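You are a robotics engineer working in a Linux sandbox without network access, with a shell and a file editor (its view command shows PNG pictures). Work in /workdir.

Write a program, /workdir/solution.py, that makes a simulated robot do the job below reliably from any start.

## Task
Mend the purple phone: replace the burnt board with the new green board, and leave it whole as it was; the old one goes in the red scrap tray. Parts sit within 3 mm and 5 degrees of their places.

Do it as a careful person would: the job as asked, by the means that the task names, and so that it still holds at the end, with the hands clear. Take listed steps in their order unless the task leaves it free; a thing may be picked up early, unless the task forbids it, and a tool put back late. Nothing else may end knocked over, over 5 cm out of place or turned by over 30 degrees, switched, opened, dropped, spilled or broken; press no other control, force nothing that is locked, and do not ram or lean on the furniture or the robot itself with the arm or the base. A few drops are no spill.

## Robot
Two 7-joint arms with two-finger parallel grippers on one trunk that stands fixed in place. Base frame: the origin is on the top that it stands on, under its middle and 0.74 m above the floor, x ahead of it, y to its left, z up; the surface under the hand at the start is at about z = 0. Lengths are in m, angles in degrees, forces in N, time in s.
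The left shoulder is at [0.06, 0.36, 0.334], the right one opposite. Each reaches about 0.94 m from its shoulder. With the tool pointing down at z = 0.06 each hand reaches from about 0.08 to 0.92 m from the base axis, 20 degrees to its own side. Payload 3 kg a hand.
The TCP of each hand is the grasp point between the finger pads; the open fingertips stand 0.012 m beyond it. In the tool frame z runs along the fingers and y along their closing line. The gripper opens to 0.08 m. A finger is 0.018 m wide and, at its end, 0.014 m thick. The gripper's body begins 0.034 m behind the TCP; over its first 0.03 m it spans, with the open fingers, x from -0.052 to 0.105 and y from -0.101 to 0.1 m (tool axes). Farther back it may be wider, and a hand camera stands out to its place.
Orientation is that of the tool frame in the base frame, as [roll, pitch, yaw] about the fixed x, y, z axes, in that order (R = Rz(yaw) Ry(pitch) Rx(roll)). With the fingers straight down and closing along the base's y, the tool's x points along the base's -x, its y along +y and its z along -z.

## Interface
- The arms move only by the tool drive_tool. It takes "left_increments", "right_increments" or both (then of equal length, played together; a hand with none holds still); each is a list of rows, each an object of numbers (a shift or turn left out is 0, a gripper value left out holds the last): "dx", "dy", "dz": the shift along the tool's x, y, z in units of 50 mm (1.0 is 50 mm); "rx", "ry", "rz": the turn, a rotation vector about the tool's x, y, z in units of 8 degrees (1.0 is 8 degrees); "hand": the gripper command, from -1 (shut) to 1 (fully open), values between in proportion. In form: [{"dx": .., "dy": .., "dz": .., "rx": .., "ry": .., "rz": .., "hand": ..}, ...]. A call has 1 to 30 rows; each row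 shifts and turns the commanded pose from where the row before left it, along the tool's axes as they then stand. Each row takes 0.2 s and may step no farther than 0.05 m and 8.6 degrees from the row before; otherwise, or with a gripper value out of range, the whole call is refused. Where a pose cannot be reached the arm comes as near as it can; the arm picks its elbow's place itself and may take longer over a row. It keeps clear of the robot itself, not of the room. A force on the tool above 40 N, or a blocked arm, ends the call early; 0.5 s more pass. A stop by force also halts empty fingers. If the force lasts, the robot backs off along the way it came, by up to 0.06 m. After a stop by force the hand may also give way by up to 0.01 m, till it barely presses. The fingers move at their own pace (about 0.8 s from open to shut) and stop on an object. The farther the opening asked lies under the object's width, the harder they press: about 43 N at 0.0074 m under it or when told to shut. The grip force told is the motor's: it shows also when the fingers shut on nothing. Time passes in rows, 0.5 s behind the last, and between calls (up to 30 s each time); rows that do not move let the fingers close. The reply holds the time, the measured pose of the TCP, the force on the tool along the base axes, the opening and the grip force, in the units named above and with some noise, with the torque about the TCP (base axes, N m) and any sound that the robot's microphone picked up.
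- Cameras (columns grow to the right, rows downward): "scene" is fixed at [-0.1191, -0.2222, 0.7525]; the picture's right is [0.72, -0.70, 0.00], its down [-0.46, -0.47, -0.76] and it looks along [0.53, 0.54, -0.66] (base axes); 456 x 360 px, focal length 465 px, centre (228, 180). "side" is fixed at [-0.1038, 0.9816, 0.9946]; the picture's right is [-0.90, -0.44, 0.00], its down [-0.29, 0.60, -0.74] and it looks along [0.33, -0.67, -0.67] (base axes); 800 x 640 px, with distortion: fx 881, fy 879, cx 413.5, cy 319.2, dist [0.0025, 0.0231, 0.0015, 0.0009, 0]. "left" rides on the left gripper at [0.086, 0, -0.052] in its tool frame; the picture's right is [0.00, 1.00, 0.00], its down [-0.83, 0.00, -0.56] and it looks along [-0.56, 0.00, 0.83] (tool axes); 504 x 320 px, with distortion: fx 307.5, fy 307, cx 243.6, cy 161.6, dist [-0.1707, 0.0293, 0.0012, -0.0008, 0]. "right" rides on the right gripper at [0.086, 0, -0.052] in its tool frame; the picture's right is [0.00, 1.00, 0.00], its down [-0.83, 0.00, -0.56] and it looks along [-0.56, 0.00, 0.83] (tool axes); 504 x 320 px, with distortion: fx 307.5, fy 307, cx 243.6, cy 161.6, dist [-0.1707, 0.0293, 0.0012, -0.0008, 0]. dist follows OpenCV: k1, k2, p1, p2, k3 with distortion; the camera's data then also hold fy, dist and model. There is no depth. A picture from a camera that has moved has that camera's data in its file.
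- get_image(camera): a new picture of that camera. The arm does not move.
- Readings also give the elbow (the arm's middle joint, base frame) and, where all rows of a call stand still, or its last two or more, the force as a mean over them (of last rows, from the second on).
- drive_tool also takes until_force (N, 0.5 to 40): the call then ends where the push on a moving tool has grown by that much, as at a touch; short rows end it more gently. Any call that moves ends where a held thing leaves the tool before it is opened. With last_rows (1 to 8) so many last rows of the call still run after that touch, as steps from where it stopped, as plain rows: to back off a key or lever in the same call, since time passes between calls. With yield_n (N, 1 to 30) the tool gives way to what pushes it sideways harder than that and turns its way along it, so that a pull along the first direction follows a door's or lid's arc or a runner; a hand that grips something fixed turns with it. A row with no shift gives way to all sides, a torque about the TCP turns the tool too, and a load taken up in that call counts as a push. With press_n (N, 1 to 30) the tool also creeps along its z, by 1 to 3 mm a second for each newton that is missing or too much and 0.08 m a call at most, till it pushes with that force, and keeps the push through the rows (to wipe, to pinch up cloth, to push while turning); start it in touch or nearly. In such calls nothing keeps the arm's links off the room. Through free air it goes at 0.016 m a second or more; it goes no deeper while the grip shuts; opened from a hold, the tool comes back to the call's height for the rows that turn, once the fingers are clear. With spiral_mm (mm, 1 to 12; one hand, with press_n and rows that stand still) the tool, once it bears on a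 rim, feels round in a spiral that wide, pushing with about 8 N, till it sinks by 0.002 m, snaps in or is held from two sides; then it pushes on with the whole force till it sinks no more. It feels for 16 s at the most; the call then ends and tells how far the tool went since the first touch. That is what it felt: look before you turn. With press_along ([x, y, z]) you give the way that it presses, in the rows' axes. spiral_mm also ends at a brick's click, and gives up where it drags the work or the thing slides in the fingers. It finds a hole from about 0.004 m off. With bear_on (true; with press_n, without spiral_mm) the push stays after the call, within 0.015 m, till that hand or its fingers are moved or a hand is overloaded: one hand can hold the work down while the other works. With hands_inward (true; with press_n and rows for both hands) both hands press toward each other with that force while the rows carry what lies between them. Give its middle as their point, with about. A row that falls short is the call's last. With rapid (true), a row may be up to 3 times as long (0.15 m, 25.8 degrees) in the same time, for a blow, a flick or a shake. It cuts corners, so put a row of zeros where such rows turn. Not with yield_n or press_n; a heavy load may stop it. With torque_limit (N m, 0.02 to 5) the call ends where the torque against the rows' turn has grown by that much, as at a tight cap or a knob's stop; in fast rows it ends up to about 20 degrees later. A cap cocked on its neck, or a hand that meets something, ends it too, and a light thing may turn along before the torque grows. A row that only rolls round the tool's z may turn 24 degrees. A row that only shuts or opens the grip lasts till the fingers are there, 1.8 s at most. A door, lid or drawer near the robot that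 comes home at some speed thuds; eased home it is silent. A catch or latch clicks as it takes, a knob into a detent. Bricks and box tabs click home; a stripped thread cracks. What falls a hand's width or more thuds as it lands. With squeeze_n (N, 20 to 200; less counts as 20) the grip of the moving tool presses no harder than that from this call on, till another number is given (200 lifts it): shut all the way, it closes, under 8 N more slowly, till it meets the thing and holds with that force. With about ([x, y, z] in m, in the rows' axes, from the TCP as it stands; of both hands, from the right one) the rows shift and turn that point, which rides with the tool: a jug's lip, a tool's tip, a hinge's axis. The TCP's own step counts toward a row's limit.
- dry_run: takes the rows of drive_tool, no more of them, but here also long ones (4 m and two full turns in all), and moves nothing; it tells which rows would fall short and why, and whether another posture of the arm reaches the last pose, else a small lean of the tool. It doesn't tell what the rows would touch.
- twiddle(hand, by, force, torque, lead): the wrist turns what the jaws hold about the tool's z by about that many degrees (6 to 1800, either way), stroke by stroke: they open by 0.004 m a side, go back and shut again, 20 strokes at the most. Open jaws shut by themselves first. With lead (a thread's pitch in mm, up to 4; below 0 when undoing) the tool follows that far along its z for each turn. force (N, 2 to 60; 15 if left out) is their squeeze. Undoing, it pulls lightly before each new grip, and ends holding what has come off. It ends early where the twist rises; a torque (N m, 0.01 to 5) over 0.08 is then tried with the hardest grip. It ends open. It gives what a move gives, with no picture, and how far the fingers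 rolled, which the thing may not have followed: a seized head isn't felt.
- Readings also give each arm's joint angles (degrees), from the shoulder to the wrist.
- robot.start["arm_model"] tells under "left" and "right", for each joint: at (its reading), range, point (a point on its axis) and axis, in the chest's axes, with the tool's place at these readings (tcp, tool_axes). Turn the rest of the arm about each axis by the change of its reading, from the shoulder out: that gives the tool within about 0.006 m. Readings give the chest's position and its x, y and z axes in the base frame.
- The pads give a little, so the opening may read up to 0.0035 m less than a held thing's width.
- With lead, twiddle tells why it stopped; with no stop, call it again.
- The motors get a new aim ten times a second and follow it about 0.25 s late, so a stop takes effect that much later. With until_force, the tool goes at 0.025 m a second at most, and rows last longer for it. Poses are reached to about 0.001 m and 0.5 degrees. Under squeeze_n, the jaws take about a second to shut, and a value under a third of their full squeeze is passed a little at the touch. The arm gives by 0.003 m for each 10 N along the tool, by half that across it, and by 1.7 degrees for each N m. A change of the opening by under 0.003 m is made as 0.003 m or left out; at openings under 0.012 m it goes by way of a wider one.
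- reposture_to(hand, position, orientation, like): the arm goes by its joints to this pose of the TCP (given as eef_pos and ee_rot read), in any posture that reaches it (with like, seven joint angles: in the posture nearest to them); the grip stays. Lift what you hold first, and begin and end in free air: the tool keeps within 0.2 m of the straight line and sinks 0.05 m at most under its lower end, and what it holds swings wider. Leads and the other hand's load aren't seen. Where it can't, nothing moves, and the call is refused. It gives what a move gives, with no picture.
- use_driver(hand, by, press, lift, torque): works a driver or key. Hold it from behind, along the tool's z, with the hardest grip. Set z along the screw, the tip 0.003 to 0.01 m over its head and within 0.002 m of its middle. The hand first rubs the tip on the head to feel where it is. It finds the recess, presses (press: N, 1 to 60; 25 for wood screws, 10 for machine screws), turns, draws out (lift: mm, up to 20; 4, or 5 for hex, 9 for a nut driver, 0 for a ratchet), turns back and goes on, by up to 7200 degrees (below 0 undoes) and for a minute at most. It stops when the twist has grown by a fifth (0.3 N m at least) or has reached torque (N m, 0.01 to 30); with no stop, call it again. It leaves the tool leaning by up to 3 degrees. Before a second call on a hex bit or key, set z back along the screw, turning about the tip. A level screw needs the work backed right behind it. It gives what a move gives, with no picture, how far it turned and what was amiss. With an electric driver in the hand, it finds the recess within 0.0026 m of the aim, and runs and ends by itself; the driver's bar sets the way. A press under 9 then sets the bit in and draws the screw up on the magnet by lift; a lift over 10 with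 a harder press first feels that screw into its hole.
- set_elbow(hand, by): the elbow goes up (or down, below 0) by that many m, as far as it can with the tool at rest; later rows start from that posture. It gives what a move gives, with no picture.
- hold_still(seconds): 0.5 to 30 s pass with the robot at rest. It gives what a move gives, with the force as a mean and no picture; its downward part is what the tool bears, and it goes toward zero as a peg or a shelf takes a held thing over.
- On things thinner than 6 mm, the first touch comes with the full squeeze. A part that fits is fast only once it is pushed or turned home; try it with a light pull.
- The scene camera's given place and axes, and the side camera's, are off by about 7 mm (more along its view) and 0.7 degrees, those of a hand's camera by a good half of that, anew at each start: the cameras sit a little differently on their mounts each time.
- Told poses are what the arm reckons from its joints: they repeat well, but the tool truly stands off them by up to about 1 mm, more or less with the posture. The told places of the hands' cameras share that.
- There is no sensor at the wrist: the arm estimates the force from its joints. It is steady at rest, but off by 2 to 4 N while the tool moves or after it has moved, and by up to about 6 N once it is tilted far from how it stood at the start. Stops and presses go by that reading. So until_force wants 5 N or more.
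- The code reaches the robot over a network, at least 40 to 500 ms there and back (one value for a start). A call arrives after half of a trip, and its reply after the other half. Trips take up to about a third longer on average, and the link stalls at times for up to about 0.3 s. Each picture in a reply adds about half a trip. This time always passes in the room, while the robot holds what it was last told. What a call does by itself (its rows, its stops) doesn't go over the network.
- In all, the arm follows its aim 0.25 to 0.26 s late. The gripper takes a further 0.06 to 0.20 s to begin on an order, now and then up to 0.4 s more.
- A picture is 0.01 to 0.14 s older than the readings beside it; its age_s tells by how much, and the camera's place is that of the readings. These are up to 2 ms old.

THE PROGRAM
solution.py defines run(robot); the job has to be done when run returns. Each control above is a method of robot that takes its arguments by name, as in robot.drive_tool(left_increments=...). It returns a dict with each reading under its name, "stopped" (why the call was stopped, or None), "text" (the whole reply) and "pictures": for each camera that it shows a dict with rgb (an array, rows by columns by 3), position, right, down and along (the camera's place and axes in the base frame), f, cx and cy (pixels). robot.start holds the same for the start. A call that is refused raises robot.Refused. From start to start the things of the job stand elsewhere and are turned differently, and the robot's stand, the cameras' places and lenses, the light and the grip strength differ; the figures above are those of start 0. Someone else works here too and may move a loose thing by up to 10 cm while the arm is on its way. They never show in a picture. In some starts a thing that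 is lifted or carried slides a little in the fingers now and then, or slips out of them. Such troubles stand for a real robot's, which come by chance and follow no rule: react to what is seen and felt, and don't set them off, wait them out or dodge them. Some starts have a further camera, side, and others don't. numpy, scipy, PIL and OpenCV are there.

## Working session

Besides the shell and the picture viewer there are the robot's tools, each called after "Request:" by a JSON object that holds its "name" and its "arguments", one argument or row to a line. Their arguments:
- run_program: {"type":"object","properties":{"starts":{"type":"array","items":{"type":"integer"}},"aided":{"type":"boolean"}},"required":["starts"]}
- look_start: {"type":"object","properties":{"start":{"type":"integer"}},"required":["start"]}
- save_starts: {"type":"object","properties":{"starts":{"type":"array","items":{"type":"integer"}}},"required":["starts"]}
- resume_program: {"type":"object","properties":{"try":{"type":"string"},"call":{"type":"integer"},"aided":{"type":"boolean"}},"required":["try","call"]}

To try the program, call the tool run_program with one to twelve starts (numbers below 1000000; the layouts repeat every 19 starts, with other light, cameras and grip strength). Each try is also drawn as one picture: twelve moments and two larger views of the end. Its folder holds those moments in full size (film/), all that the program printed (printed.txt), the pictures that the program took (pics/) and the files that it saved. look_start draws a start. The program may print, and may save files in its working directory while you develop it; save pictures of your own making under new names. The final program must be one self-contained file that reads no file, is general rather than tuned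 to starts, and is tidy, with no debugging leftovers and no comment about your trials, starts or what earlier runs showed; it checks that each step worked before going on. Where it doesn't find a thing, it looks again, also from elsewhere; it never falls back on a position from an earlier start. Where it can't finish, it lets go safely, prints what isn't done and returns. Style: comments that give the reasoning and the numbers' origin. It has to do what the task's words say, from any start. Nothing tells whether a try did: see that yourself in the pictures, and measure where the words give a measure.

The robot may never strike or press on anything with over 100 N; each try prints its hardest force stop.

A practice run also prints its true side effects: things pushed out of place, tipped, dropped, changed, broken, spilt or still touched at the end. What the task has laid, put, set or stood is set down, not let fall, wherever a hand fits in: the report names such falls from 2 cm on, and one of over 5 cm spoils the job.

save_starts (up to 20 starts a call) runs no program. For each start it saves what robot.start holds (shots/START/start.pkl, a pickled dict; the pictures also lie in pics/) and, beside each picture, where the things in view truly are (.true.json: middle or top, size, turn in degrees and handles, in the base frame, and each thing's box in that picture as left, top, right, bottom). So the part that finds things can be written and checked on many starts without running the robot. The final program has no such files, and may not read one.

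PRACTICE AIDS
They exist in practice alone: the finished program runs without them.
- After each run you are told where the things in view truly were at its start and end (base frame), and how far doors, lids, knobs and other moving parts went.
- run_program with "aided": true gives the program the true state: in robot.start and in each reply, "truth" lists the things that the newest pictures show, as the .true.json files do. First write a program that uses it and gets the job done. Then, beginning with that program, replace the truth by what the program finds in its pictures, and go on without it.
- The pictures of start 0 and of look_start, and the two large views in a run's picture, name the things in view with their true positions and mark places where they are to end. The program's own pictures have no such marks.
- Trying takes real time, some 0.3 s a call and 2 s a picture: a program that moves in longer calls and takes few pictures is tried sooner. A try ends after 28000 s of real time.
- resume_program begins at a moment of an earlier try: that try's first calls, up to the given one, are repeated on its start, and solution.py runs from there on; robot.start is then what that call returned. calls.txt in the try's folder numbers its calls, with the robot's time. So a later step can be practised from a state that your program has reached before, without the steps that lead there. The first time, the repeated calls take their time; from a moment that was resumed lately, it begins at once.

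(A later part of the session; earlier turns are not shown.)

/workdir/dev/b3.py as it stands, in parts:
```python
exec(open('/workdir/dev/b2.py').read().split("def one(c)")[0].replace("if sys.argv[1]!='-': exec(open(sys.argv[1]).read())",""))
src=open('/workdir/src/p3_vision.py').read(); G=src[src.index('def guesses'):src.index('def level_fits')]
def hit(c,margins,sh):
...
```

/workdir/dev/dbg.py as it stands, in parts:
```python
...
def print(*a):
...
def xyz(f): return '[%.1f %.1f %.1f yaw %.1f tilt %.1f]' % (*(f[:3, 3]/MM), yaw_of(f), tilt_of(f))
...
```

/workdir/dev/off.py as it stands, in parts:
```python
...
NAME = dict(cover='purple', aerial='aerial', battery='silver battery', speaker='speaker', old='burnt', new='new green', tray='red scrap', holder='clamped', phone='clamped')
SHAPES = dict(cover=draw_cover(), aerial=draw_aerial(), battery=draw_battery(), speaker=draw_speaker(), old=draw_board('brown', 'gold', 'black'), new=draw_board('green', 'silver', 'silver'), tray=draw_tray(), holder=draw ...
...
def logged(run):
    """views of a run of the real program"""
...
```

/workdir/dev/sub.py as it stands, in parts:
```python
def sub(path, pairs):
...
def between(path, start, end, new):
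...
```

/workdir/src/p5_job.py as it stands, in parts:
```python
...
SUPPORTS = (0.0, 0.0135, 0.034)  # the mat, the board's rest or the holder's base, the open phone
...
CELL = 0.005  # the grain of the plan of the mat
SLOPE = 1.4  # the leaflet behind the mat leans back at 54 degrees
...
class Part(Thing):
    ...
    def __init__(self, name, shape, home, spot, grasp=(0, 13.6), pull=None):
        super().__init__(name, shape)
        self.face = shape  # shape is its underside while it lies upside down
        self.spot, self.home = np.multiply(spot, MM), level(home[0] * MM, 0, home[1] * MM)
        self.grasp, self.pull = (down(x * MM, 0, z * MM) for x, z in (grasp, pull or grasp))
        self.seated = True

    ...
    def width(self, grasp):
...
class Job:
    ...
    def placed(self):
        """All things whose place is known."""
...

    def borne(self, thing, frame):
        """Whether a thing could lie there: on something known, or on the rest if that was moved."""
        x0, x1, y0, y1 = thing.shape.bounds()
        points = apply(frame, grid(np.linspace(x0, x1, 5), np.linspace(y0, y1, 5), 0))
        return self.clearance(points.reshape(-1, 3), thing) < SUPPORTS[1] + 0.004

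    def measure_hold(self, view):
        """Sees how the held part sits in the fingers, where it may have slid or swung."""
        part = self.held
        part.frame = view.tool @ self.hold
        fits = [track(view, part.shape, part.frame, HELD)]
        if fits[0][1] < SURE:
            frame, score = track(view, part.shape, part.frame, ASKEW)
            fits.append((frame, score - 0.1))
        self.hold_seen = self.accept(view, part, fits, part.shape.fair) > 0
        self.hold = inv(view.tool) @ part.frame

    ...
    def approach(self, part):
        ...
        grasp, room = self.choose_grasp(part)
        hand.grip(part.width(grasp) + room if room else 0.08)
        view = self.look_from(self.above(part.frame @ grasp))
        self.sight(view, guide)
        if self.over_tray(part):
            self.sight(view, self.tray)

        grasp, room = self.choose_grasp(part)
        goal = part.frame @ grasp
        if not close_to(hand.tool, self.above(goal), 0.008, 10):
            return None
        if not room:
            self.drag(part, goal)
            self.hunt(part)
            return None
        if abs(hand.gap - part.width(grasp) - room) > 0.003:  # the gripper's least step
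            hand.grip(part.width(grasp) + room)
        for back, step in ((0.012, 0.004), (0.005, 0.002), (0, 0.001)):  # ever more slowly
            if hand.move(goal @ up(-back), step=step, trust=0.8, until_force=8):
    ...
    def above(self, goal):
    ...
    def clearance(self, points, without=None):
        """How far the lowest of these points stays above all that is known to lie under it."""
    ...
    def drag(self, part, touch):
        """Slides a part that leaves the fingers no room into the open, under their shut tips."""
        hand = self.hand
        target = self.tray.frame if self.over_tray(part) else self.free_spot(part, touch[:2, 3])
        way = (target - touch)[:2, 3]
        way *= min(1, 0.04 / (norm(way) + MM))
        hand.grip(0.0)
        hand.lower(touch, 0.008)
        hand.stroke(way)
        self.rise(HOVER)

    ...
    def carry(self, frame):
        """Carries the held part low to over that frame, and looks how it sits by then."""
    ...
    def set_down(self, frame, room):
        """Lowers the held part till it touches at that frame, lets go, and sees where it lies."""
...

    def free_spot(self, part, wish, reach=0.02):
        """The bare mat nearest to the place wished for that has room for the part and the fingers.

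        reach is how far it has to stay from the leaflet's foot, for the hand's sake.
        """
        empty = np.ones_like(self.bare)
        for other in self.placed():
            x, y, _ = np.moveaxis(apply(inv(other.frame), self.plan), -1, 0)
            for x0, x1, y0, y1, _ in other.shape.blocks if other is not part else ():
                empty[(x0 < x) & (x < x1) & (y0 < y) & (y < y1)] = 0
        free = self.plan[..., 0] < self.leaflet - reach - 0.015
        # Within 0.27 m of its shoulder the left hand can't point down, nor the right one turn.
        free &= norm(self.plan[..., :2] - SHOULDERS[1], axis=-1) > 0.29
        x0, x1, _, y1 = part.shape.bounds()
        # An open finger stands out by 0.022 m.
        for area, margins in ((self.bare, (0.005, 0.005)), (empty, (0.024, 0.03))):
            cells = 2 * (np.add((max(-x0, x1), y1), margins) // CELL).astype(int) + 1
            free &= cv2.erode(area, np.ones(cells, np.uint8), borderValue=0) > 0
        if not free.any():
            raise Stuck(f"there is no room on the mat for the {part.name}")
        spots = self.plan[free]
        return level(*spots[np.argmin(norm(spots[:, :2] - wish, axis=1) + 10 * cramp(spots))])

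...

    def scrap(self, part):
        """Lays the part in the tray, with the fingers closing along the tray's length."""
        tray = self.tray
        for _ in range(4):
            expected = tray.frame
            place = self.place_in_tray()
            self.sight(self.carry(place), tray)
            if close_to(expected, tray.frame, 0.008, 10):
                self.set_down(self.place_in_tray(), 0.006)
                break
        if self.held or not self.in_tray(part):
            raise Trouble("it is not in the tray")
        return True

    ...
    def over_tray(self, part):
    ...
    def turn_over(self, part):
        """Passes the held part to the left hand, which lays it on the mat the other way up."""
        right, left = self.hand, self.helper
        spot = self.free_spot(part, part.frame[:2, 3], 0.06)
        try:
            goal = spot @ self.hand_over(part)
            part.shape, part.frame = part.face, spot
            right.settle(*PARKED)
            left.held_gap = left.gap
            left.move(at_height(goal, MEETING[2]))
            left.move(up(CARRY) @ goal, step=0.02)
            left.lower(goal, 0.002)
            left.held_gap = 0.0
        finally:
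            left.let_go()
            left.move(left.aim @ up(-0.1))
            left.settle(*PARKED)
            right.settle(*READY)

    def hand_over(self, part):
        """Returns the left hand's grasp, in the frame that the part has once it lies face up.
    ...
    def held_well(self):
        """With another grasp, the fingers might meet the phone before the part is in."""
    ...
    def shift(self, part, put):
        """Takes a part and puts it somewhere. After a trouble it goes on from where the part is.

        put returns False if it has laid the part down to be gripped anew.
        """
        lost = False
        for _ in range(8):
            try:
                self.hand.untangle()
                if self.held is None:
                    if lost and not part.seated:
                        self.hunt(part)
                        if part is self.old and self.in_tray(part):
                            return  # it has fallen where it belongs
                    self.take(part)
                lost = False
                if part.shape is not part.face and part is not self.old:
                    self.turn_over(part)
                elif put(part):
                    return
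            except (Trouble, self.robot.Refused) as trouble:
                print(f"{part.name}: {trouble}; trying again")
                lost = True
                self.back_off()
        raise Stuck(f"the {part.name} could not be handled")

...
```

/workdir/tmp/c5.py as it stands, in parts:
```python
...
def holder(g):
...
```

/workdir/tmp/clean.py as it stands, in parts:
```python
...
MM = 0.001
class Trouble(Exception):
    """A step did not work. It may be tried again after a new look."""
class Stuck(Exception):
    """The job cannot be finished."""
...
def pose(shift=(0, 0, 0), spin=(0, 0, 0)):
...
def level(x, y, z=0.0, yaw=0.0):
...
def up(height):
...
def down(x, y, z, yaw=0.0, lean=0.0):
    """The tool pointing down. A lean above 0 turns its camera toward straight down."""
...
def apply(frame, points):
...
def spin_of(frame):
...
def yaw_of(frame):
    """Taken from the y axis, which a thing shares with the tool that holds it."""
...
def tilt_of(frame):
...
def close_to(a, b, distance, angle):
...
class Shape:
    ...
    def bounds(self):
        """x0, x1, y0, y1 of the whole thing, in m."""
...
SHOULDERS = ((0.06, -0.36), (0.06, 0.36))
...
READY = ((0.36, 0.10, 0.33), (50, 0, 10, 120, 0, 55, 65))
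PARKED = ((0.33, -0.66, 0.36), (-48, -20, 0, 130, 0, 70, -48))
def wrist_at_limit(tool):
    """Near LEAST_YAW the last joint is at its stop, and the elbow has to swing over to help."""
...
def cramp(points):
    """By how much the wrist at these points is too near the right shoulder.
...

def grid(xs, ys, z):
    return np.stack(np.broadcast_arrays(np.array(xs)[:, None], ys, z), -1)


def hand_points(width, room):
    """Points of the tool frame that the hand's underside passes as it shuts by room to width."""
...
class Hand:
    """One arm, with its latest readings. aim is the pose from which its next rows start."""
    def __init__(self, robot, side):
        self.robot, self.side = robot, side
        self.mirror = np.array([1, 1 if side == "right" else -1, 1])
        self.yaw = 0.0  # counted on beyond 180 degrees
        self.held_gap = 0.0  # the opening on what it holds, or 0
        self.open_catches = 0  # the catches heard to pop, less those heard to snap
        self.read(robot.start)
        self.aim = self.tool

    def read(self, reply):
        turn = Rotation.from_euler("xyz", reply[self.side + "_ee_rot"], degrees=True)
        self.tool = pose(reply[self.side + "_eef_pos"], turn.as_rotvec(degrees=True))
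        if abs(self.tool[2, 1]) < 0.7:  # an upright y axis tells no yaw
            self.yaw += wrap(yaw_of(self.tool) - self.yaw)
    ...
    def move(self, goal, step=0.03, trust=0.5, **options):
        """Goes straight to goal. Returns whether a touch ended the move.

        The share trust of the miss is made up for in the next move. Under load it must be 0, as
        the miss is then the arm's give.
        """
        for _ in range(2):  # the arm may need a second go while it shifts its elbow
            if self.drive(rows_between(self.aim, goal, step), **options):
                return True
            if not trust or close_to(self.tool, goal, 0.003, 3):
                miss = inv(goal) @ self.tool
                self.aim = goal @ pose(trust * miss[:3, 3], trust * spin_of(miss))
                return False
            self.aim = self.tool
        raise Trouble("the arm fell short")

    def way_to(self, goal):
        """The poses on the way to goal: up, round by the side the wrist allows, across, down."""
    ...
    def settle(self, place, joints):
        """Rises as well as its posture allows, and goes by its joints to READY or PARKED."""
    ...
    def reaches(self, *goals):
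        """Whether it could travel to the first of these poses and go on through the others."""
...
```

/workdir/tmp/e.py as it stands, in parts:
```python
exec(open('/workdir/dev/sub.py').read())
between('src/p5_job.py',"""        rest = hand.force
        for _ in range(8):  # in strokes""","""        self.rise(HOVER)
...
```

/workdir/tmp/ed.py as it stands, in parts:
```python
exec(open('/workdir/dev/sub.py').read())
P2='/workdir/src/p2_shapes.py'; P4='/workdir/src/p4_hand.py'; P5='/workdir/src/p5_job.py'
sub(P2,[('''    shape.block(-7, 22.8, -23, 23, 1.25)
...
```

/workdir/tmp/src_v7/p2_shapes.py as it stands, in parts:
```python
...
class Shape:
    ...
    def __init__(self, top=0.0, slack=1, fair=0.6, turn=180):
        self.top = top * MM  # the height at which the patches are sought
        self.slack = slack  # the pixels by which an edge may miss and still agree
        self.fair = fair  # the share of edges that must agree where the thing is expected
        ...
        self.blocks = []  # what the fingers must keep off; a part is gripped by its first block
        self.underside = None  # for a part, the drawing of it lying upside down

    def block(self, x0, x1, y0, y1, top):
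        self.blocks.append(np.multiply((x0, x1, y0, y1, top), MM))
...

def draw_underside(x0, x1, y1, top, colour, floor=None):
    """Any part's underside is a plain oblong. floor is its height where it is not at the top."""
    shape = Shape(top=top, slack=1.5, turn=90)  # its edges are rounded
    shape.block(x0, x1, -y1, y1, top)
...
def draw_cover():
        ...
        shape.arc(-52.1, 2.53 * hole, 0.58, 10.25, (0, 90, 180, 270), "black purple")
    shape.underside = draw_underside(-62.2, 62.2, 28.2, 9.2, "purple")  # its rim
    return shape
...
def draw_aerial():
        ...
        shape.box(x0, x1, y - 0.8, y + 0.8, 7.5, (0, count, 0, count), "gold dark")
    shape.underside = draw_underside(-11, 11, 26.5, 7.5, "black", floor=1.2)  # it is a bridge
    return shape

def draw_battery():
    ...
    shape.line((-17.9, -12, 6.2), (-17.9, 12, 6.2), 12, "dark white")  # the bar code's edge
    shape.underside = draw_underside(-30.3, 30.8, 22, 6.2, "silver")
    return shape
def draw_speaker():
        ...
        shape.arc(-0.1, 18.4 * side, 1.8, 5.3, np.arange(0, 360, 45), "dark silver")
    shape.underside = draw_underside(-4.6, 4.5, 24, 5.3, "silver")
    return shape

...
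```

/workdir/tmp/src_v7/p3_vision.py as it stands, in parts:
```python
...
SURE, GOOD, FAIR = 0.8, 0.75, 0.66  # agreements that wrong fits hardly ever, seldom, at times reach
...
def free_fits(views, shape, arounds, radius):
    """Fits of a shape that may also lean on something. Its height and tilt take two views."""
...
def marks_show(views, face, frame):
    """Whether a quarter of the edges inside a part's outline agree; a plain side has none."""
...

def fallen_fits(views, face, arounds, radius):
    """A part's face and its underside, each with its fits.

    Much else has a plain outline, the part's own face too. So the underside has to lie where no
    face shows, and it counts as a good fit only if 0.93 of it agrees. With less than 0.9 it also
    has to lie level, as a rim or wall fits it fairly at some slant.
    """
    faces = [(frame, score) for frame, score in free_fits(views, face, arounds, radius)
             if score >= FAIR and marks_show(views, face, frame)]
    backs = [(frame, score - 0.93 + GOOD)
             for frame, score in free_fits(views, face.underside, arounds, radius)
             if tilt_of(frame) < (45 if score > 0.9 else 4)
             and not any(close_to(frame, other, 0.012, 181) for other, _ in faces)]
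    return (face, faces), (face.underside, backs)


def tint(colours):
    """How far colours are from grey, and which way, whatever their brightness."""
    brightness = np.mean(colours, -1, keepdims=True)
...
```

View /workdir/tmp/a.png

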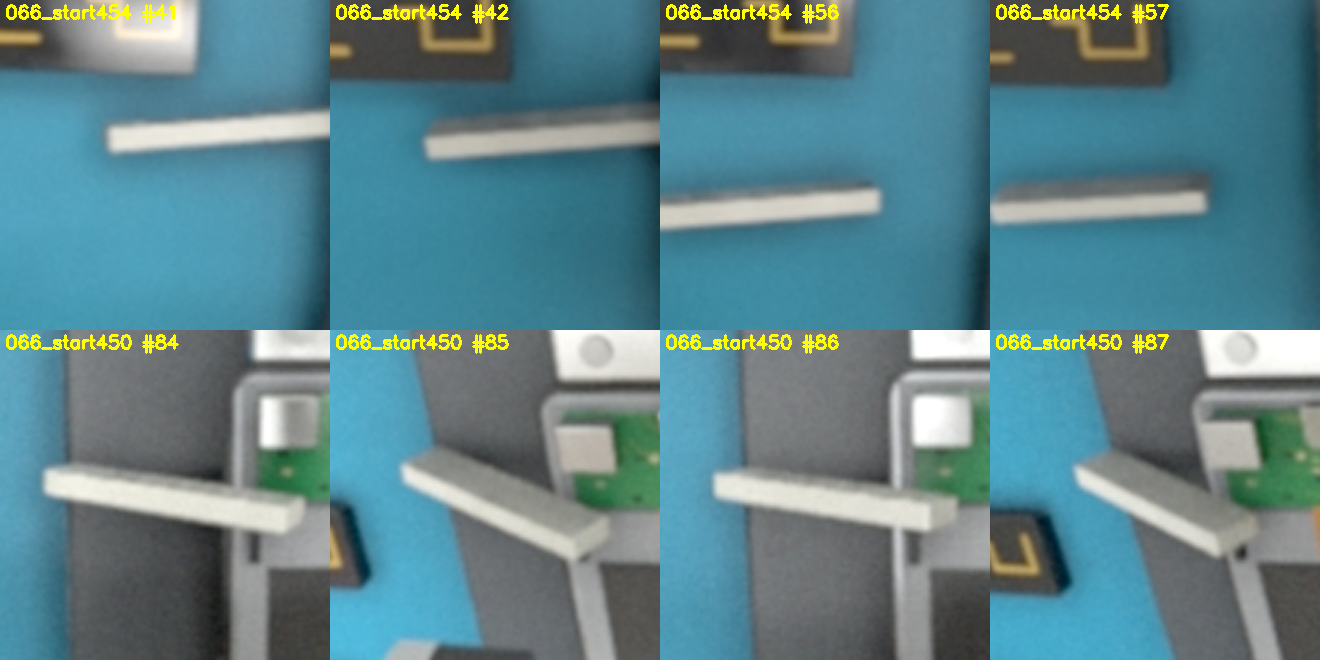

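```bash
cd /workdir; python - <<'E'
exec(open('dev/sub.py').read())
sub('src/p2_shapes.py', [
('''        self.underside = None  # for a part, the drawing of it lying upside down
''','''        self.underside = None  # for a part, the drawing of it lying upside down
        self.narrow_side = None  # and of it standing on edge, if it is thick enough to do so
'''),
('''def draw_underside(x0, x1, y1, top, colour, floor=None):
    """Any part's underside is a plain oblong. floor is its height where it is not at the top."""
''','''def draw_plain(x0, x1, y1, top, colour, floor=None):
    """A part's other sides are plain oblongs. floor is the height of a hollow one's long edges."""
'''),
('shape.underside = draw_underside(-62.2','shape.underside = draw_plain(-62.2'),
('''    shape.underside = draw_underside(-11, 11, 26.5, 7.5, "black", floor=1.2)  # it is a bridge
''','''    shape.underside = draw_plain(-11, 11, 26.5, 7.5, "black", floor=1.2)  # it is a bridge
'''),
('shape.underside = draw_underside(-30.3','shape.underside = draw_plain(-30.3'),
('''    shape.underside = draw_underside(-4.6, 4.5, 24, 5.3, "silver")
''','''    shape.underside = draw_plain(-4.6, 4.5, 24, 5.3, "silver")
    shape.narrow_side = draw_plain(-2.65, 2.65, 24, 9.1, "silver")
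''')])
between('src/p3_vision.py', 'def fallen_fits', 'def tint', '''def fallen_fits(views, face, arounds, radius):
    """A part's face and its plain sides, each with its fits.

    Much else has a plain outline, the part's own face too. So a plain side has to lie where no
    face shows, and it counts as a good fit only if 0.93 of it agrees. With less than 0.9 it also
    has to lie level, as a rim or wall fits it fairly at some slant.
    """
    faces = [(frame, score) for frame, score in free_fits(views, face, arounds, radius)
             if score >= FAIR and marks_show(views, face, frame)]
    yield face, faces
    for side in filter(None, (face.underside, face.narrow_side)):
        yield side, [(frame, score - 0.93 + GOOD)
                     for frame, score in free_fits(views, side, arounds, radius)
                     if tilt_of(frame) < (45 if score > 0.9 else 4)
                     and not any(close_to(frame, other, 0.012, 181) for other, _ in faces)]


''')
E
cat dev/sub.py; sed -n '/^def fallen_fits/,/^def has_hue/p' src/p3_vision.py
cat > dev/h1.py <<'E'
# h1.py run n name : best fits of each side in a logged hunt's two views
exec(open('/workdir/dev/off.py').read())
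import multiprocessing; cv2.setNumThreads(1)
def one(a):
    run,n,name=a.split(':'); n=int(n); L=logged(run); V=[L[n],L[n+1]]; face=SHAPES[name]
    t=V[1].tool; place=level(t[0,3]+0.01-(tilt_of(t)-10)*0.003,t[1,3]-0.035,0)
    out=[a+' '+str([(t['centre'],t['yaw']+90,t['tilt']) for t in V[0].truth if NAME[name] in t['name']])]
    for sh,fits in fallen_fits(V,face,[up(z)@place for z in (0,0.0135,0.034)],0.11):
        for fr,s in sorted(fits,key=score_of)[-1:]:
            out.append('   %s %.2f %s yaw %d tilt %d'%('F' if sh is face else 'U' if sh is face.underside else 'N',s,np.round(fr[:3,3]/MM),yaw_of(fr),tilt_of(fr)))
    return '\n'.join(out)
with multiprocessing.Pool(2) as p: print('\n'.join(p.map(one,sys.argv[1:],1)))
E
grep -h -A3 "DROP speaker.*, \(17.\|180\))" runs/066*/log.txt | grep -o "#[0-9]* hunt" | sort -u; grep -l "DROP speaker.*, \(17.\|180\))" runs/066*/log.txt
```

```text
def sub(path, pairs):
    s = open(path).read()
    for a, b in pairs:
        assert s.count(a) == 1, (path, a, s.count(a))
        s = s.replace(a, b)
    open(path, 'w').write(s)
def between(path, start, end, new):
    s = open(path).read(); a = s.index(start); b = s.index(end, a)
    open(path, 'w').write(s[:a] + new + s[b:])
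def fallen_fits(views, face, arounds, radius):
    """A part's face and its plain sides, each with its fits.

    Much else has a plain outline, the part's own face too. So a plain side has to lie where no
    face shows, and it counts as a good fit only if 0.93 of it agrees. With less than 0.9 it also
    has to lie level, as a rim or wall fits it fairly at some slant.
    """
    faces = [(frame, score) for frame, score in free_fits(views, face, arounds, radius)
             if score >= FAIR and marks_show(views, face, frame)]
    yield face, faces
    for side in filter(None, (face.underside, face.narrow_side)):
        yield side, [(frame, score - 0.93 + GOOD)
                     for frame, score in free_fits(views, side, arounds, radius)
                     if tilt_of(frame) < (45 if score > 0.9 else 4)
                     and not any(close_to(frame, other, 0.012, 181) for other, _ in faces)]


def tint(colours):
    """How far colours are from grey, and which way, whatever their brightness."""
    brightness = np.mean(colours, -1, keepdims=True)
    return (colours - brightness) / (brightness + 10)


def has_hue(colours, colour):
#41 hunt
#47 hunt
#49 hunt
runs/066_start452/log.txt
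runs/066_start455/log.txt
runs/066_start456/log.txt
runs/066_start457/log.txt
```

```bash
cd /workdir; for r in 452 455 456 457; do grep -A3 "DROP speaker.*, \(17.\|180\))" runs/066_start$r/log.txt | grep -o "#[0-9]* hunt" | head -1; done; grep -A4 "DROP speaker.*, 9[07])" runs/034_start187/log.txt runs/029_start140/log.txt | grep -o "^runs/[^/]*\|#[0-9]* hunt" | uniq | tr '\n' ' '; time python dev/h1.py 066_start454:41:speaker 066_start454:56:speaker 066_start450:84:speaker 066_start450:86:speaker 066_start455:41:speaker 066_start457:41:speaker 066_start453:41:speaker 066_start451:41:speaker
```

```text
#49 hunt
#41 hunt
#47 hunt
#41 hunt
runs/034_start187 #41 hunt runs/034_start187 #41 hunt runs/029_start140 #44 hunt runs/029_start140 #44 hunt 066_start454:41:speaker [([0.341, -0.036, 0.005], 5.0, 90)]
   F 0.84 [ 435. -139.   22.] yaw 9 tilt 41
   U 0.59 [255. -63.   0.] yaw 0 tilt 0
   N 0.80 [340. -36.   0.] yaw 4 tilt 0
066_start454:56:speaker [([0.357, -0.06, 0.005], 5.0, 90)]
   U 0.65 [255.  49.  25.] yaw 0 tilt 0
   N 0.82 [356. -60.   0.] yaw 4 tilt 0
066_start450:84:speaker [([0.285, 0.01, 0.03], -3.0, 91)]
   U 0.49 [229. 168.  -0.] yaw -20 tilt 0
   N 0.77 [283.  13.  26.] yaw -3 tilt 28
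066_start450:86:speaker [([0.285, 0.01, 0.03], -3.0, 91)]
   U 0.47 [229. 168.  -0.] yaw -20 tilt 0
   N 0.77 [407.  43.   1.] yaw 0 tilt 38
066_start455:41:speaker [([0.292, -0.003, 0.017], 22.0, 180)]
   U 0.81 [292.  -4.  14.] yaw 21 tilt 0
   N 0.77 [345.  46.  30.] yaw 0 tilt 40
066_start457:41:speaker [([0.271, -0.067, 0.002], 6.0, 180)]
   U 0.82 [271. -67.  -0.] yaw 5 tilt 0
   N 0.56 [313.  21.  34.] yaw -89 tilt 0
066_start453:41:speaker [([0.252, 0.029, 0.013], 0.0, 26)]
   F 0.95 [251.  29.  11.] yaw 0 tilt 26
   U 0.77 [345.  98.  23.] yaw -3 tilt 7
   N 0.59 [359. -27.  -0.] yaw -3 tilt 0
066_start451:41:speaker [([0.27, -0.063, 0.002], 8.0, 0)]
   F 0.99 [269. -63.   0.] yaw 8 tilt 0
   U 0.62 [364. -73.   0.] yaw 0 tilt 0
   N 0.67 [342.  36.   0.] yaw -89 tilt 0
real	2m7.170s
user	4m8.766s
sys	0m1.947s
```

```bash
cd /workdir; python - <<'E'
exec(open('dev/sub.py').read())
P='src/p5_job.py'
between(P, '    def borne(', '    def measure_hold', '''    def borne(self, thing, frame):
        """Whether a thing could lie there: on something known, or on the rest if that was moved.

        A part also has to stand out from what is known, as a jaw looks like the speaker's back.
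        """
        x0, x1, y0, y1 = thing.shape.bounds()
        points = apply(frame, grid(np.linspace(x0, x1, 5), np.linspace(y0, y1, 5), 0))
        gap = self.clearance(points.reshape(-1, 3), thing)
        if not isinstance(thing, Part):
            return gap < 0.006
        top = apply(frame, np.array([[(x0 + x1) / 2, 0, thing.shape.blocks[0][4]]]))
        return gap < 0.006 + SUPPORTS[1] * (thing is self.new) and self.clearance(top, thing) > MM

''')
between(P, '    def free_spot(', '    def scrap(', '''    def free_spot(self, part, wish, grasp):
        """The bare mat nearest to the place wished for that has room for the part and the hand.

        The hand has to fit in with the grasp that brings the part, and with the part's own.
        """
        hands = np.vstack([apply(each, hand_points(part.width(each), 0.015))
                           for each in (grasp, part.grasp)])
        hands[:, 2] = np.maximum(hands[:, 2], MM)  # the mat itself is no obstacle
        empty = np.ones_like(self.bare)
        for other in self.placed():
            x, y, _ = np.moveaxis(apply(inv(other.frame), self.plan), -1, 0)
            for x0, x1, y0, y1, _ in other.shape.blocks if other is not part else ():
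                empty[(x0 < x) & (x < x1) & (y0 < y) & (y < y1)] = 0
        reach = np.max(hands[:, 0] - hands[:, 2] / SLOPE)
        free = self.plan[..., 0] + reach < self.leaflet - 0.015
        # Within 0.27 m of its shoulder the left hand can't point down, nor the right one turn.
        free &= norm(self.plan[..., :2] - SHOULDERS[1], axis=-1) > 0.28
        x0, x1, _, y1 = part.shape.bounds()
        # An open finger stands out by 0.022 m.
        for area, margins in ((self.bare, (0.005, 0.005)), (empty, (0.024, 0.03))):
            cells = 2 * (np.add((max(-x0, x1), y1), margins) // CELL).astype(int) + 1
            free &= cv2.erode(area, np.ones(cells, np.uint8), borderValue=0) > 0
        spots = self.plan[free]
        for spot in spots[np.argsort(norm(spots[:, :2] - wish, axis=1) + 10 * cramp(spots))]:
            if all(self.clearance(hands + spot + (0, y, 0), part) > 0 for y in (-3 * MM, 3 * MM)):
                return level(*spot)
        raise Stuck(f"there is no room on the mat for the {part.name}")

    def lay_aside(self, part):
        turn = level(0, 0, 0, 45 * wrist_at_limit(inv(self.hold)))
        if part.shape is part.face.narrow_side and self.held_well():
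            turn = pose((0, 0, 0.005), (0, 40, 0))  # it topples from a lean of 30 degrees on
        wish = part.spot + (0, self.holder.frame[1, 3])
        spot = self.free_spot(part, wish, turn @ inv(self.hold)) @ turn
        self.carry(spot)
        self.set_down(spot, 0.012)
        return True

''')
sub(P, [
('''        target = self.tray.frame if self.over_tray(part) else self.free_spot(part, touch[:2, 3])
''','''        target = self.tray.frame
        if not self.over_tray(part):
            target = self.free_spot(part, touch[:2, 3], part.grasp)
'''),
('''        spot = self.free_spot(part, part.frame[:2, 3], 0.06)
        try:
            goal = spot @ self.hand_over(part)
            part.shape, part.frame = part.face, spot
            right.settle(*PARKED)
            left.held_gap = left.gap
''','''        wish = part.frame[:2, 3]
        try:
            grasp = self.hand_over(part)
            left.held_gap = left.gap
            part.shape, part.frame = part.face, self.free_spot(part, wish, grasp)
            goal = part.frame @ grasp
            right.settle(*PARKED)
'''),
('''                if part.shape is not part.face and part is not self.old:
                    self.turn_over(part)
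''','''                if part.shape is part.face.narrow_side:
                    self.lay_aside(part)
                elif part.shape is part.face.underside and part is not self.old:
                    self.turn_over(part)
'''),
('''        self.face = shape  # shape is its underside while it lies upside down
''','''        self.face = shape  # shape is the side that it turns up
'''),
('''            goal = part.frame @ grasp
            if kind not in tried and self.hand.reaches(self.above(goal), goal):
''','''            goal = part.frame @ grasp
            if kind not in tried and self.hand.reaches(self.above(goal), goal, with_leeway(goal)):
'''),
])
sub('src/p4_hand.py', [
('''def grid(xs, ys, z):
''','''def with_leeway(tool):
    """The pose 15 mm nearer to the left arm's base. At its very limit there, the right arm sticks."""
    way = SHOULDERS[1] - tool[:2, 3]
    return level(*way * 0.015 / norm(way)) @ tool


def grid(xs, ys, z):
'''),
('''        self.held_gap = 0.0  # the opening on what it holds, or 0
''','''        self.held_gap = 0.0  # the opening on what it holds, or 0
        self.stuck = False  # whether its last move fell short
'''),
('''            if not trust or close_to(self.tool, goal, 0.003, 3):
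                miss = inv(goal) @ self.tool
                self.aim = goal @ pose(trust * miss[:3, 3], trust * spin_of(miss))
                return False
            self.aim = self.tool
        raise Trouble("the arm fell short")
''','''            if not trust or close_to(self.tool, goal, 0.003, 3):
                miss = inv(goal) @ self.tool
                self.aim = goal @ pose(trust * miss[:3, 3], trust * spin_of(miss))
                return False
            self.aim = self.tool
        self.stuck = not self.held_gap
        raise Trouble("the arm fell short")
'''),
('''        self.aim = self.tool

    def untangle(self):
        """Starts afresh if the elbow has swung over or the wrist has flipped; both cost reach."""
        if self.joints[2] < -20 or abs(self.joints[4]) > 90:
''','''        self.aim, self.stuck = self.tool, False

    def untangle(self):
        """Starts afresh if it is stuck, its elbow has swung over or its wrist has flipped."""
        if self.stuck or self.joints[2] < -20 or abs(self.joints[4]) > 90:
'''),
("self.stuck = False  # whether its last move fell short", "self.stuck = False  # whether it has fallen short with empty fingers")])
E
cat > dev/t1.py <<'E'

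def run(robot):
    P = builtins.print
    h = Hand(robot, 'right'); P(xyz(h.tool))
    mv = h.move
    def move(*a, **k):
        r = mv(*a, **k); P(r, xyz(h.tool), h.joints); return r
    h.move = move
    h.settle(*READY); P(xyz(h.tool))
    for x, y, yaw in ((0.265, 0.308, -25), (0.239, 0.309, -5), (0.159, 0.218, 1), (0.232, 0.234, 11)):
        s = ''
        for turn, lean in ((0, 0), (0, 15), (0, 25), (180, 0), (90, 0), (270, 0)):
            g = down(x, y, 0.027, yaw + turn, lean); a = up(0.038) @ g
            s += ' %d/%d:%d%d' % (turn, lean, h.reaches(a, g), h.reaches(a, g, with_leeway(g)))
        P(x, y, s)
E
dev/build.sh dev/t1.py; awk 'length>100 {print FILENAME": "FNR": "$0}' tmp/clean.py
```

```text
1615 tmp/clean.py
tmp/clean.py: 683:     """The pose 15 mm nearer to the left arm's base. At its very limit there, the right arm sticks."""
```

Request:
{"name": "resume_program", "arguments": {
  "try": "066_start452",
  "call": 376
}}

```text
start 452: the program ran to its end; ended at 686 s after 51 calls; force stops 0; side effects: none; picture: runs/067_start452/film.png
truly, at the start (base frame, m): new green board middle [0.272, 0.305, 0.016], turned -115.0 degrees; purple back cover middle [0.325, 0.1, 0.035], turned -90.0 degrees; scrap top [0.38, 0.255, 0.004], turned -90.0 degrees; leaflet middle [0.591, 0.223, 0.133], turned -91.0 degrees; red scrap tray middle [0.38, 0.255, 0.01], turned -90.0 degrees; port board rest middle [0.27, 0.306, 0.007], turned -115.0 degrees; clamped phone middle [0.329, 0.1, 0.019], turned -90.0 degrees
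truly, at the end (base frame, m): new green board middle [0.272, 0.305, 0.016], turned -115.0 degrees; white speaker bar middle [0.27, -0.02, 0.002], turned 90.0 degrees; silver battery pack middle [0.391, -0.019, 0.003], turned -91.0 degrees; black aerial cover middle [0.317, -0.019, 0.004], turned -89.0 degrees; purple back cover middle [0.385, -0.115, 0.005], turned -90.0 degrees; burnt board middle [0.379, 0.256, 0.007], turned -90.0 degrees; scrap top [0.38, 0.256, 0.004], turned -90.0 degrees; clamped phone middle [0.329, 0.1, 0.019], turned -90.0 degrees; leaflet middle [0.591, 0.223, 0.133], turned -91.0 degrees; red scrap tray middle [0.38, 0.256, 0.01], turned -90.0 degrees; port board rest middle [0.27, 0.306, 0.007], turned -115.0 degrees
[264.1 307.9 63.7 yaw -25.6 tilt 0.0]
False [264.2 307.9 65.7 yaw -25.6 tilt 0.0] [53.8, 49.3, 23.0, 89.3, -24.1, 46.4, 112.1]
False [380.2 306.9 340.6 yaw -0.2 tilt 0.3] [39.5, 44.4, 42.6, 61.3, -28.3, 83.5, 76.4]
[360.4 100.1 330.1 yaw 0.1 tilt 0.1]
0.265 0.308  0/0:00 0/15:11 0/25:11 180/0:11 90/0:00 270/0:00
0.239 0.309  0/0:00 0/15:00 0/25:00 180/0:00 90/0:00 270/0:00
0.159 0.218  0/0:00 0/15:00 0/25:00 180/0:00 90/0:00 270/0:00
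0.232 0.234  0/0:11 0/15:11 0/25:11 180/0:11 90/0:00 270/0:00
```

```bash
cd /workdir && ls && wc -l src/*.py && cat dev/build.sh && cat src/p4_hand.py
```

```text
__pycache__
dev
pics
runs
shots
solution.py
src
start0
tmp
   85 src/p1_frames.py
  224 src/p2_shapes.py
  340 src/p3_vision.py
  220 src/p4_hand.py
  744 src/p5_job.py
 1613 total
#!/bin/sh
cd /workdir
python - <<'PY'
import re,glob
s='\n\n\n'.join(open(f).read().strip('\n') for f in sorted(glob.glob('/workdir/src/p*.py')))+'\n'
open('/workdir/tmp/clean.py','w').write(s)
PY
if [ "$1" = clean ]; then cp tmp/clean.py solution.py; else cat tmp/clean.py dev/dbg.py $1 > solution.py; fi
python -m py_compile solution.py && wc -l tmp/clean.py

# ------------------------------------------------------------------------------------------ hand

# The figures here are the right arm's; the left arm is its mirror image.
# The wrist reaches from yaw -90 to beyond 270. Wide turns are made at this place, where the
# hand's corners, 0.15 m out, clear both arms' bases.
LEAST_YAW = -90
TURNING_PLACE = (0.32, 0.0)
SHOULDERS = ((0.06, -0.36), (0.06, 0.36))
WRIST = np.array([0, 0, -0.207])  # in the tool frame, from the arm model
TIP = 0.0124  # the TCP's height over a surface that the fingertips touch
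# Places above the leaflet, which is 0.27 m tall, with joint angles that have the elbow up and a
# little outward. From the first the arm reaches the whole mat; at the second it is out of the way.
READY = ((0.36, 0.10, 0.33), (50, 0, 10, 120, 0, 55, 65))
PARKED = ((0.33, -0.66, 0.36), (-48, -20, 0, 130, 0, 70, -48))


def wrist_at_limit(tool):
    """Near LEAST_YAW the last joint is at its stop, and the elbow has to swing over to help."""
    return abs(yaw_of(tool) - LEAST_YAW) < 40


def cramp(points):
    """By how much the wrist at these points is too near the right shoulder.

    Within 0.35 m of it the elbow is folded to its limit. The arm then keeps shifting its posture,
    and the hand wobbles so much that a slow touch becomes a blow.
    """
    return np.maximum(0.35 - norm(points[..., :2] - SHOULDERS[0], axis=-1), 0)


def with_leeway(tool):
    """The pose 15 mm nearer to the left arm's base. At its very limit there, the right arm sticks."""
    way = SHOULDERS[1] - tool[:2, 3]
    return level(*way * 0.015 / norm(way)) @ tool


def grid(xs, ys, z):
    return np.stack(np.broadcast_arrays(np.array(xs)[:, None], ys, z), -1)


def hand_points(width, room):
    """Points of the tool frame that the hand's underside passes as it shuts by room to width."""
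    inner, outer = width / 2 + MM, (width + room) / 2
    across = np.linspace(-10, 10, 7) * MM
    half = [grid(across, np.linspace(inner, outer + 0.015, 8), TIP),
            grid(across, np.linspace(outer, outer + 0.03, 6), -0.004),  # thicker above the pads
            grid(np.linspace(-0.052, 0.105, 9), np.linspace(0, 0.101, 6), -0.034)]  # the body
    half = np.vstack([points.reshape(-1, 3) for points in half])
    return np.vstack([half, half * (1, -1, 1)])


def row_between(start, goal):
    """A row for drive_tool, whose units are 0.05 m and 8 degrees."""
    change = inv(start) @ goal
    numbers = np.r_[change[:3, 3] / 0.05, spin_of(change) / 8].tolist()
    return dict(zip(("dx", "dy", "dz", "rx", "ry", "rz"), numbers))


def rows_between(start, goal, step):
    """Equal rows along a straight line, of step m and 7 degrees at most while 30 rows suffice."""
    shift, spin = (goal - start)[:3, 3], spin_of(inv(start) @ goal)
    count = int(np.clip(np.ceil(max(norm(shift) / step, norm(spin) / 7)), 1, 30))
    way = [pose(shift * share) @ start @ pose(spin=spin * share)
           for share in np.linspace(0, 1, count + 1)]
    return [row_between(a, b) for a, b in zip(way, way[1:])]


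class Hand:
    """One arm, with its latest readings. aim is the pose from which its next rows start."""

    def __init__(self, robot, side):
        self.robot, self.side = robot, side
        self.mirror = np.array([1, 1 if side == "right" else -1, 1])
        self.yaw = 0.0  # counted on beyond 180 degrees
        self.held_gap = 0.0  # the opening on what it holds, or 0
        self.stuck = False  # whether it has fallen short with empty fingers
        self.open_catches = 0  # the catches heard to pop, less those heard to snap
        self.read(robot.start)
        self.aim = self.tool

    def read(self, reply):
        turn = Rotation.from_euler("xyz", reply[self.side + "_ee_rot"], degrees=True)
        self.tool = pose(reply[self.side + "_eef_pos"], turn.as_rotvec(degrees=True))
        if abs(self.tool[2, 1]) < 0.7:  # an upright y axis tells no yaw
            self.yaw += wrap(yaw_of(self.tool) - self.yaw)
        self.force = np.array(reply[self.side + "_force"])
        self.gap = reply[self.side + "_finger_gap"]
        self.joints = reply[self.side + "_joint angles"]

    def call(self, control, **arguments):
        """Every call goes through here, since a sound may be told in any reply."""
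        reply = getattr(self.robot, control)(**arguments)
        heard = " ".join(re.findall("heard:.*", reply["text"]))
        self.open_catches += heard.count("pop") - heard.count("snap")
        if self.side + "_eef_pos" in reply:
            self.read(reply)
        return reply

    def drive(self, rows, **options):
        """Plays rows. Returns whether a touch that until_force asked for ended them."""
        stopped = self.call("drive_tool", **{self.side + "_increments": rows}, **options)["stopped"]
        if stopped:
            self.aim = self.tool
        if self.gap < self.held_gap - 0.005:
            self.aim, self.held_gap = self.tool, 0.0
            raise Trouble("it left the fingers")
        if stopped and not ("until_force" in options and "force" in stopped):
            raise Trouble(stopped)
        return bool(stopped)

    def move(self, goal, step=0.03, trust=0.5, **options):
        """Goes straight to goal. Returns whether a touch ended the move.

        The share trust of the miss is made up for in the next move. Under load it must be 0, as
        the miss is then the arm's give.
        """
        for _ in range(2):  # the arm may need a second go while it shifts its elbow
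            if self.drive(rows_between(self.aim, goal, step), **options):
                return True
            if not trust or close_to(self.tool, goal, 0.003, 3):
                miss = inv(goal) @ self.tool
                self.aim = goal @ pose(trust * miss[:3, 3], trust * spin_of(miss))
                return False
            self.aim = self.tool
        self.stuck = not self.held_gap
        raise Trouble("the arm fell short")

    def way_to(self, goal):
        """The poses on the way to goal: up, round by the side the wrist allows, across, down."""
        height = max(self.aim[2, 3], goal[2, 3])
        least = LEAST_YAW * self.mirror[1]
        turn = (yaw_of(goal) - least) % (360 * self.mirror[1]) + least - self.yaw
        way = [self.aim, at_height(self.aim, height)]
        if abs(turn) > 100:
            way += [down(*TURNING_PLACE, height, self.yaw + turn * third / 3) for third in range(4)]
        way.append(at_height(goal, height))
        return [b for a, b in zip(way, way[1:]) if not close_to(a, b, 0.003, 1)
                and not close_to(b, goal, 0.003, 1)] + [goal]

    def travel(self, goal, step=0.03):
        for place in self.way_to(goal):
            self.move(place, step)

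    def settle(self, place, joints):
        """Rises as well as its posture allows, and goes by its joints to READY or PARKED."""
        for goal in self.way_to(down(0.38, self.tool[1, 3], 0.34)):
            self.move(goal, trust=0)
            self.aim = self.tool
        self.call("reposture_to", hand=self.side, position=(place * self.mirror).tolist(),
                  orientation=[180, 0, 180], like=list(joints))
        self.aim, self.stuck = self.tool, False

    def untangle(self):
        """Starts afresh if it is stuck, its elbow has swung over or its wrist has flipped."""
        if self.stuck or self.joints[2] < -20 or abs(self.joints[4]) > 90:
            self.settle(*READY)

    def reaches(self, *goals):
        """Whether it could travel to the first of these poses and go on through the others."""
        way = [self.aim] + self.way_to(goals[0]) + list(goals[1:])
        rows = [row_between(a, b) for a, b in zip(way, way[1:])]
        return "fall short" not in self.call("dry_run", **{self.side + "_increments": rows})["text"]

    def grip(self, gap, **options):
        self.held_gap = 0.0
        self.drive([{"hand": float(np.clip(gap / 0.04 - 1, -1, 1))}], **options)

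    def lower(self, goal, beyond):
        """Goes down to goal and that far beyond it, or till it touches.

        The last 8 mm take 4 mm a second, since the arm's mass makes a blow of any faster touch.
        The force is told up to 4 N off, so a touch is twice that.
        """
        if self.aim[2, 3] > goal[2, 3] + 0.01:
            self.move(up(0.008) @ goal, until_force=8)
        self.move(up(-beyond) @ goal, step=0.0008, trust=0, until_force=8)

    def rise(self, height):
        """Straight up to that height, if it is lower."""
        if self.tool[2, 3] < height - 0.001:
            self.move(at_height(self.aim, height), step=0.01, trust=0)

    def let_go(self):
        """Opens a little. What it still holds is first lowered till it touches."""
        if self.held_gap:
            self.move(at_height(self.aim, TIP), step=0.001, trust=0, until_force=8)
        self.grip(self.gap + 0.008)
        self.aim = self.tool

    def press(self, limit, catches):
        """From a touch, pushes down till only so many catches are open, with limit N more at most.

        The arm gives 0.3 mm a newton along the tool, so a step of 1.2 mm adds 4 N. Across it
        gives half that; following that give lets the part slide into its seat. Afterwards the
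        push is eased to a few N but not lifted, or the fingers would pull the part out again.
        """
        rest, floor = self.force, self.tool[2, 3] - 0.006
        for _ in range(20):
            load = self.force - rest
            if self.open_catches <= catches or load[2] > limit or self.tool[2, 3] < floor:
                break
            self.move(level(*load[:2] * 0.15 * MM, -1.2 * MM) @ self.aim, trust=0)
        for _ in range(3):
            load = self.force - rest
            if load[2] > 7:
                ease = level(*load[:2] * 0.12 * MM, (load[2] - 3) * 0.3 * MM)
                self.move(ease @ self.aim, step=0.002, trust=0)

    def stroke(self, way):
        """From a touch, goes that way (x, y) with a push of 5 N; any harder, a part jams.

        The height is set anew after each short piece, as a leaning part sinks. A piece ends where
        the force grows, so the fingers never ram what they meet.
        """
        rest = self.force
        for _ in range(8):
            push = (self.force - rest)[2]
            piece = level(*way / 8, (push - 5) * 0.3 * MM)
            self.move(piece @ self.aim, step=0.001, trust=0, until_force=12)
```

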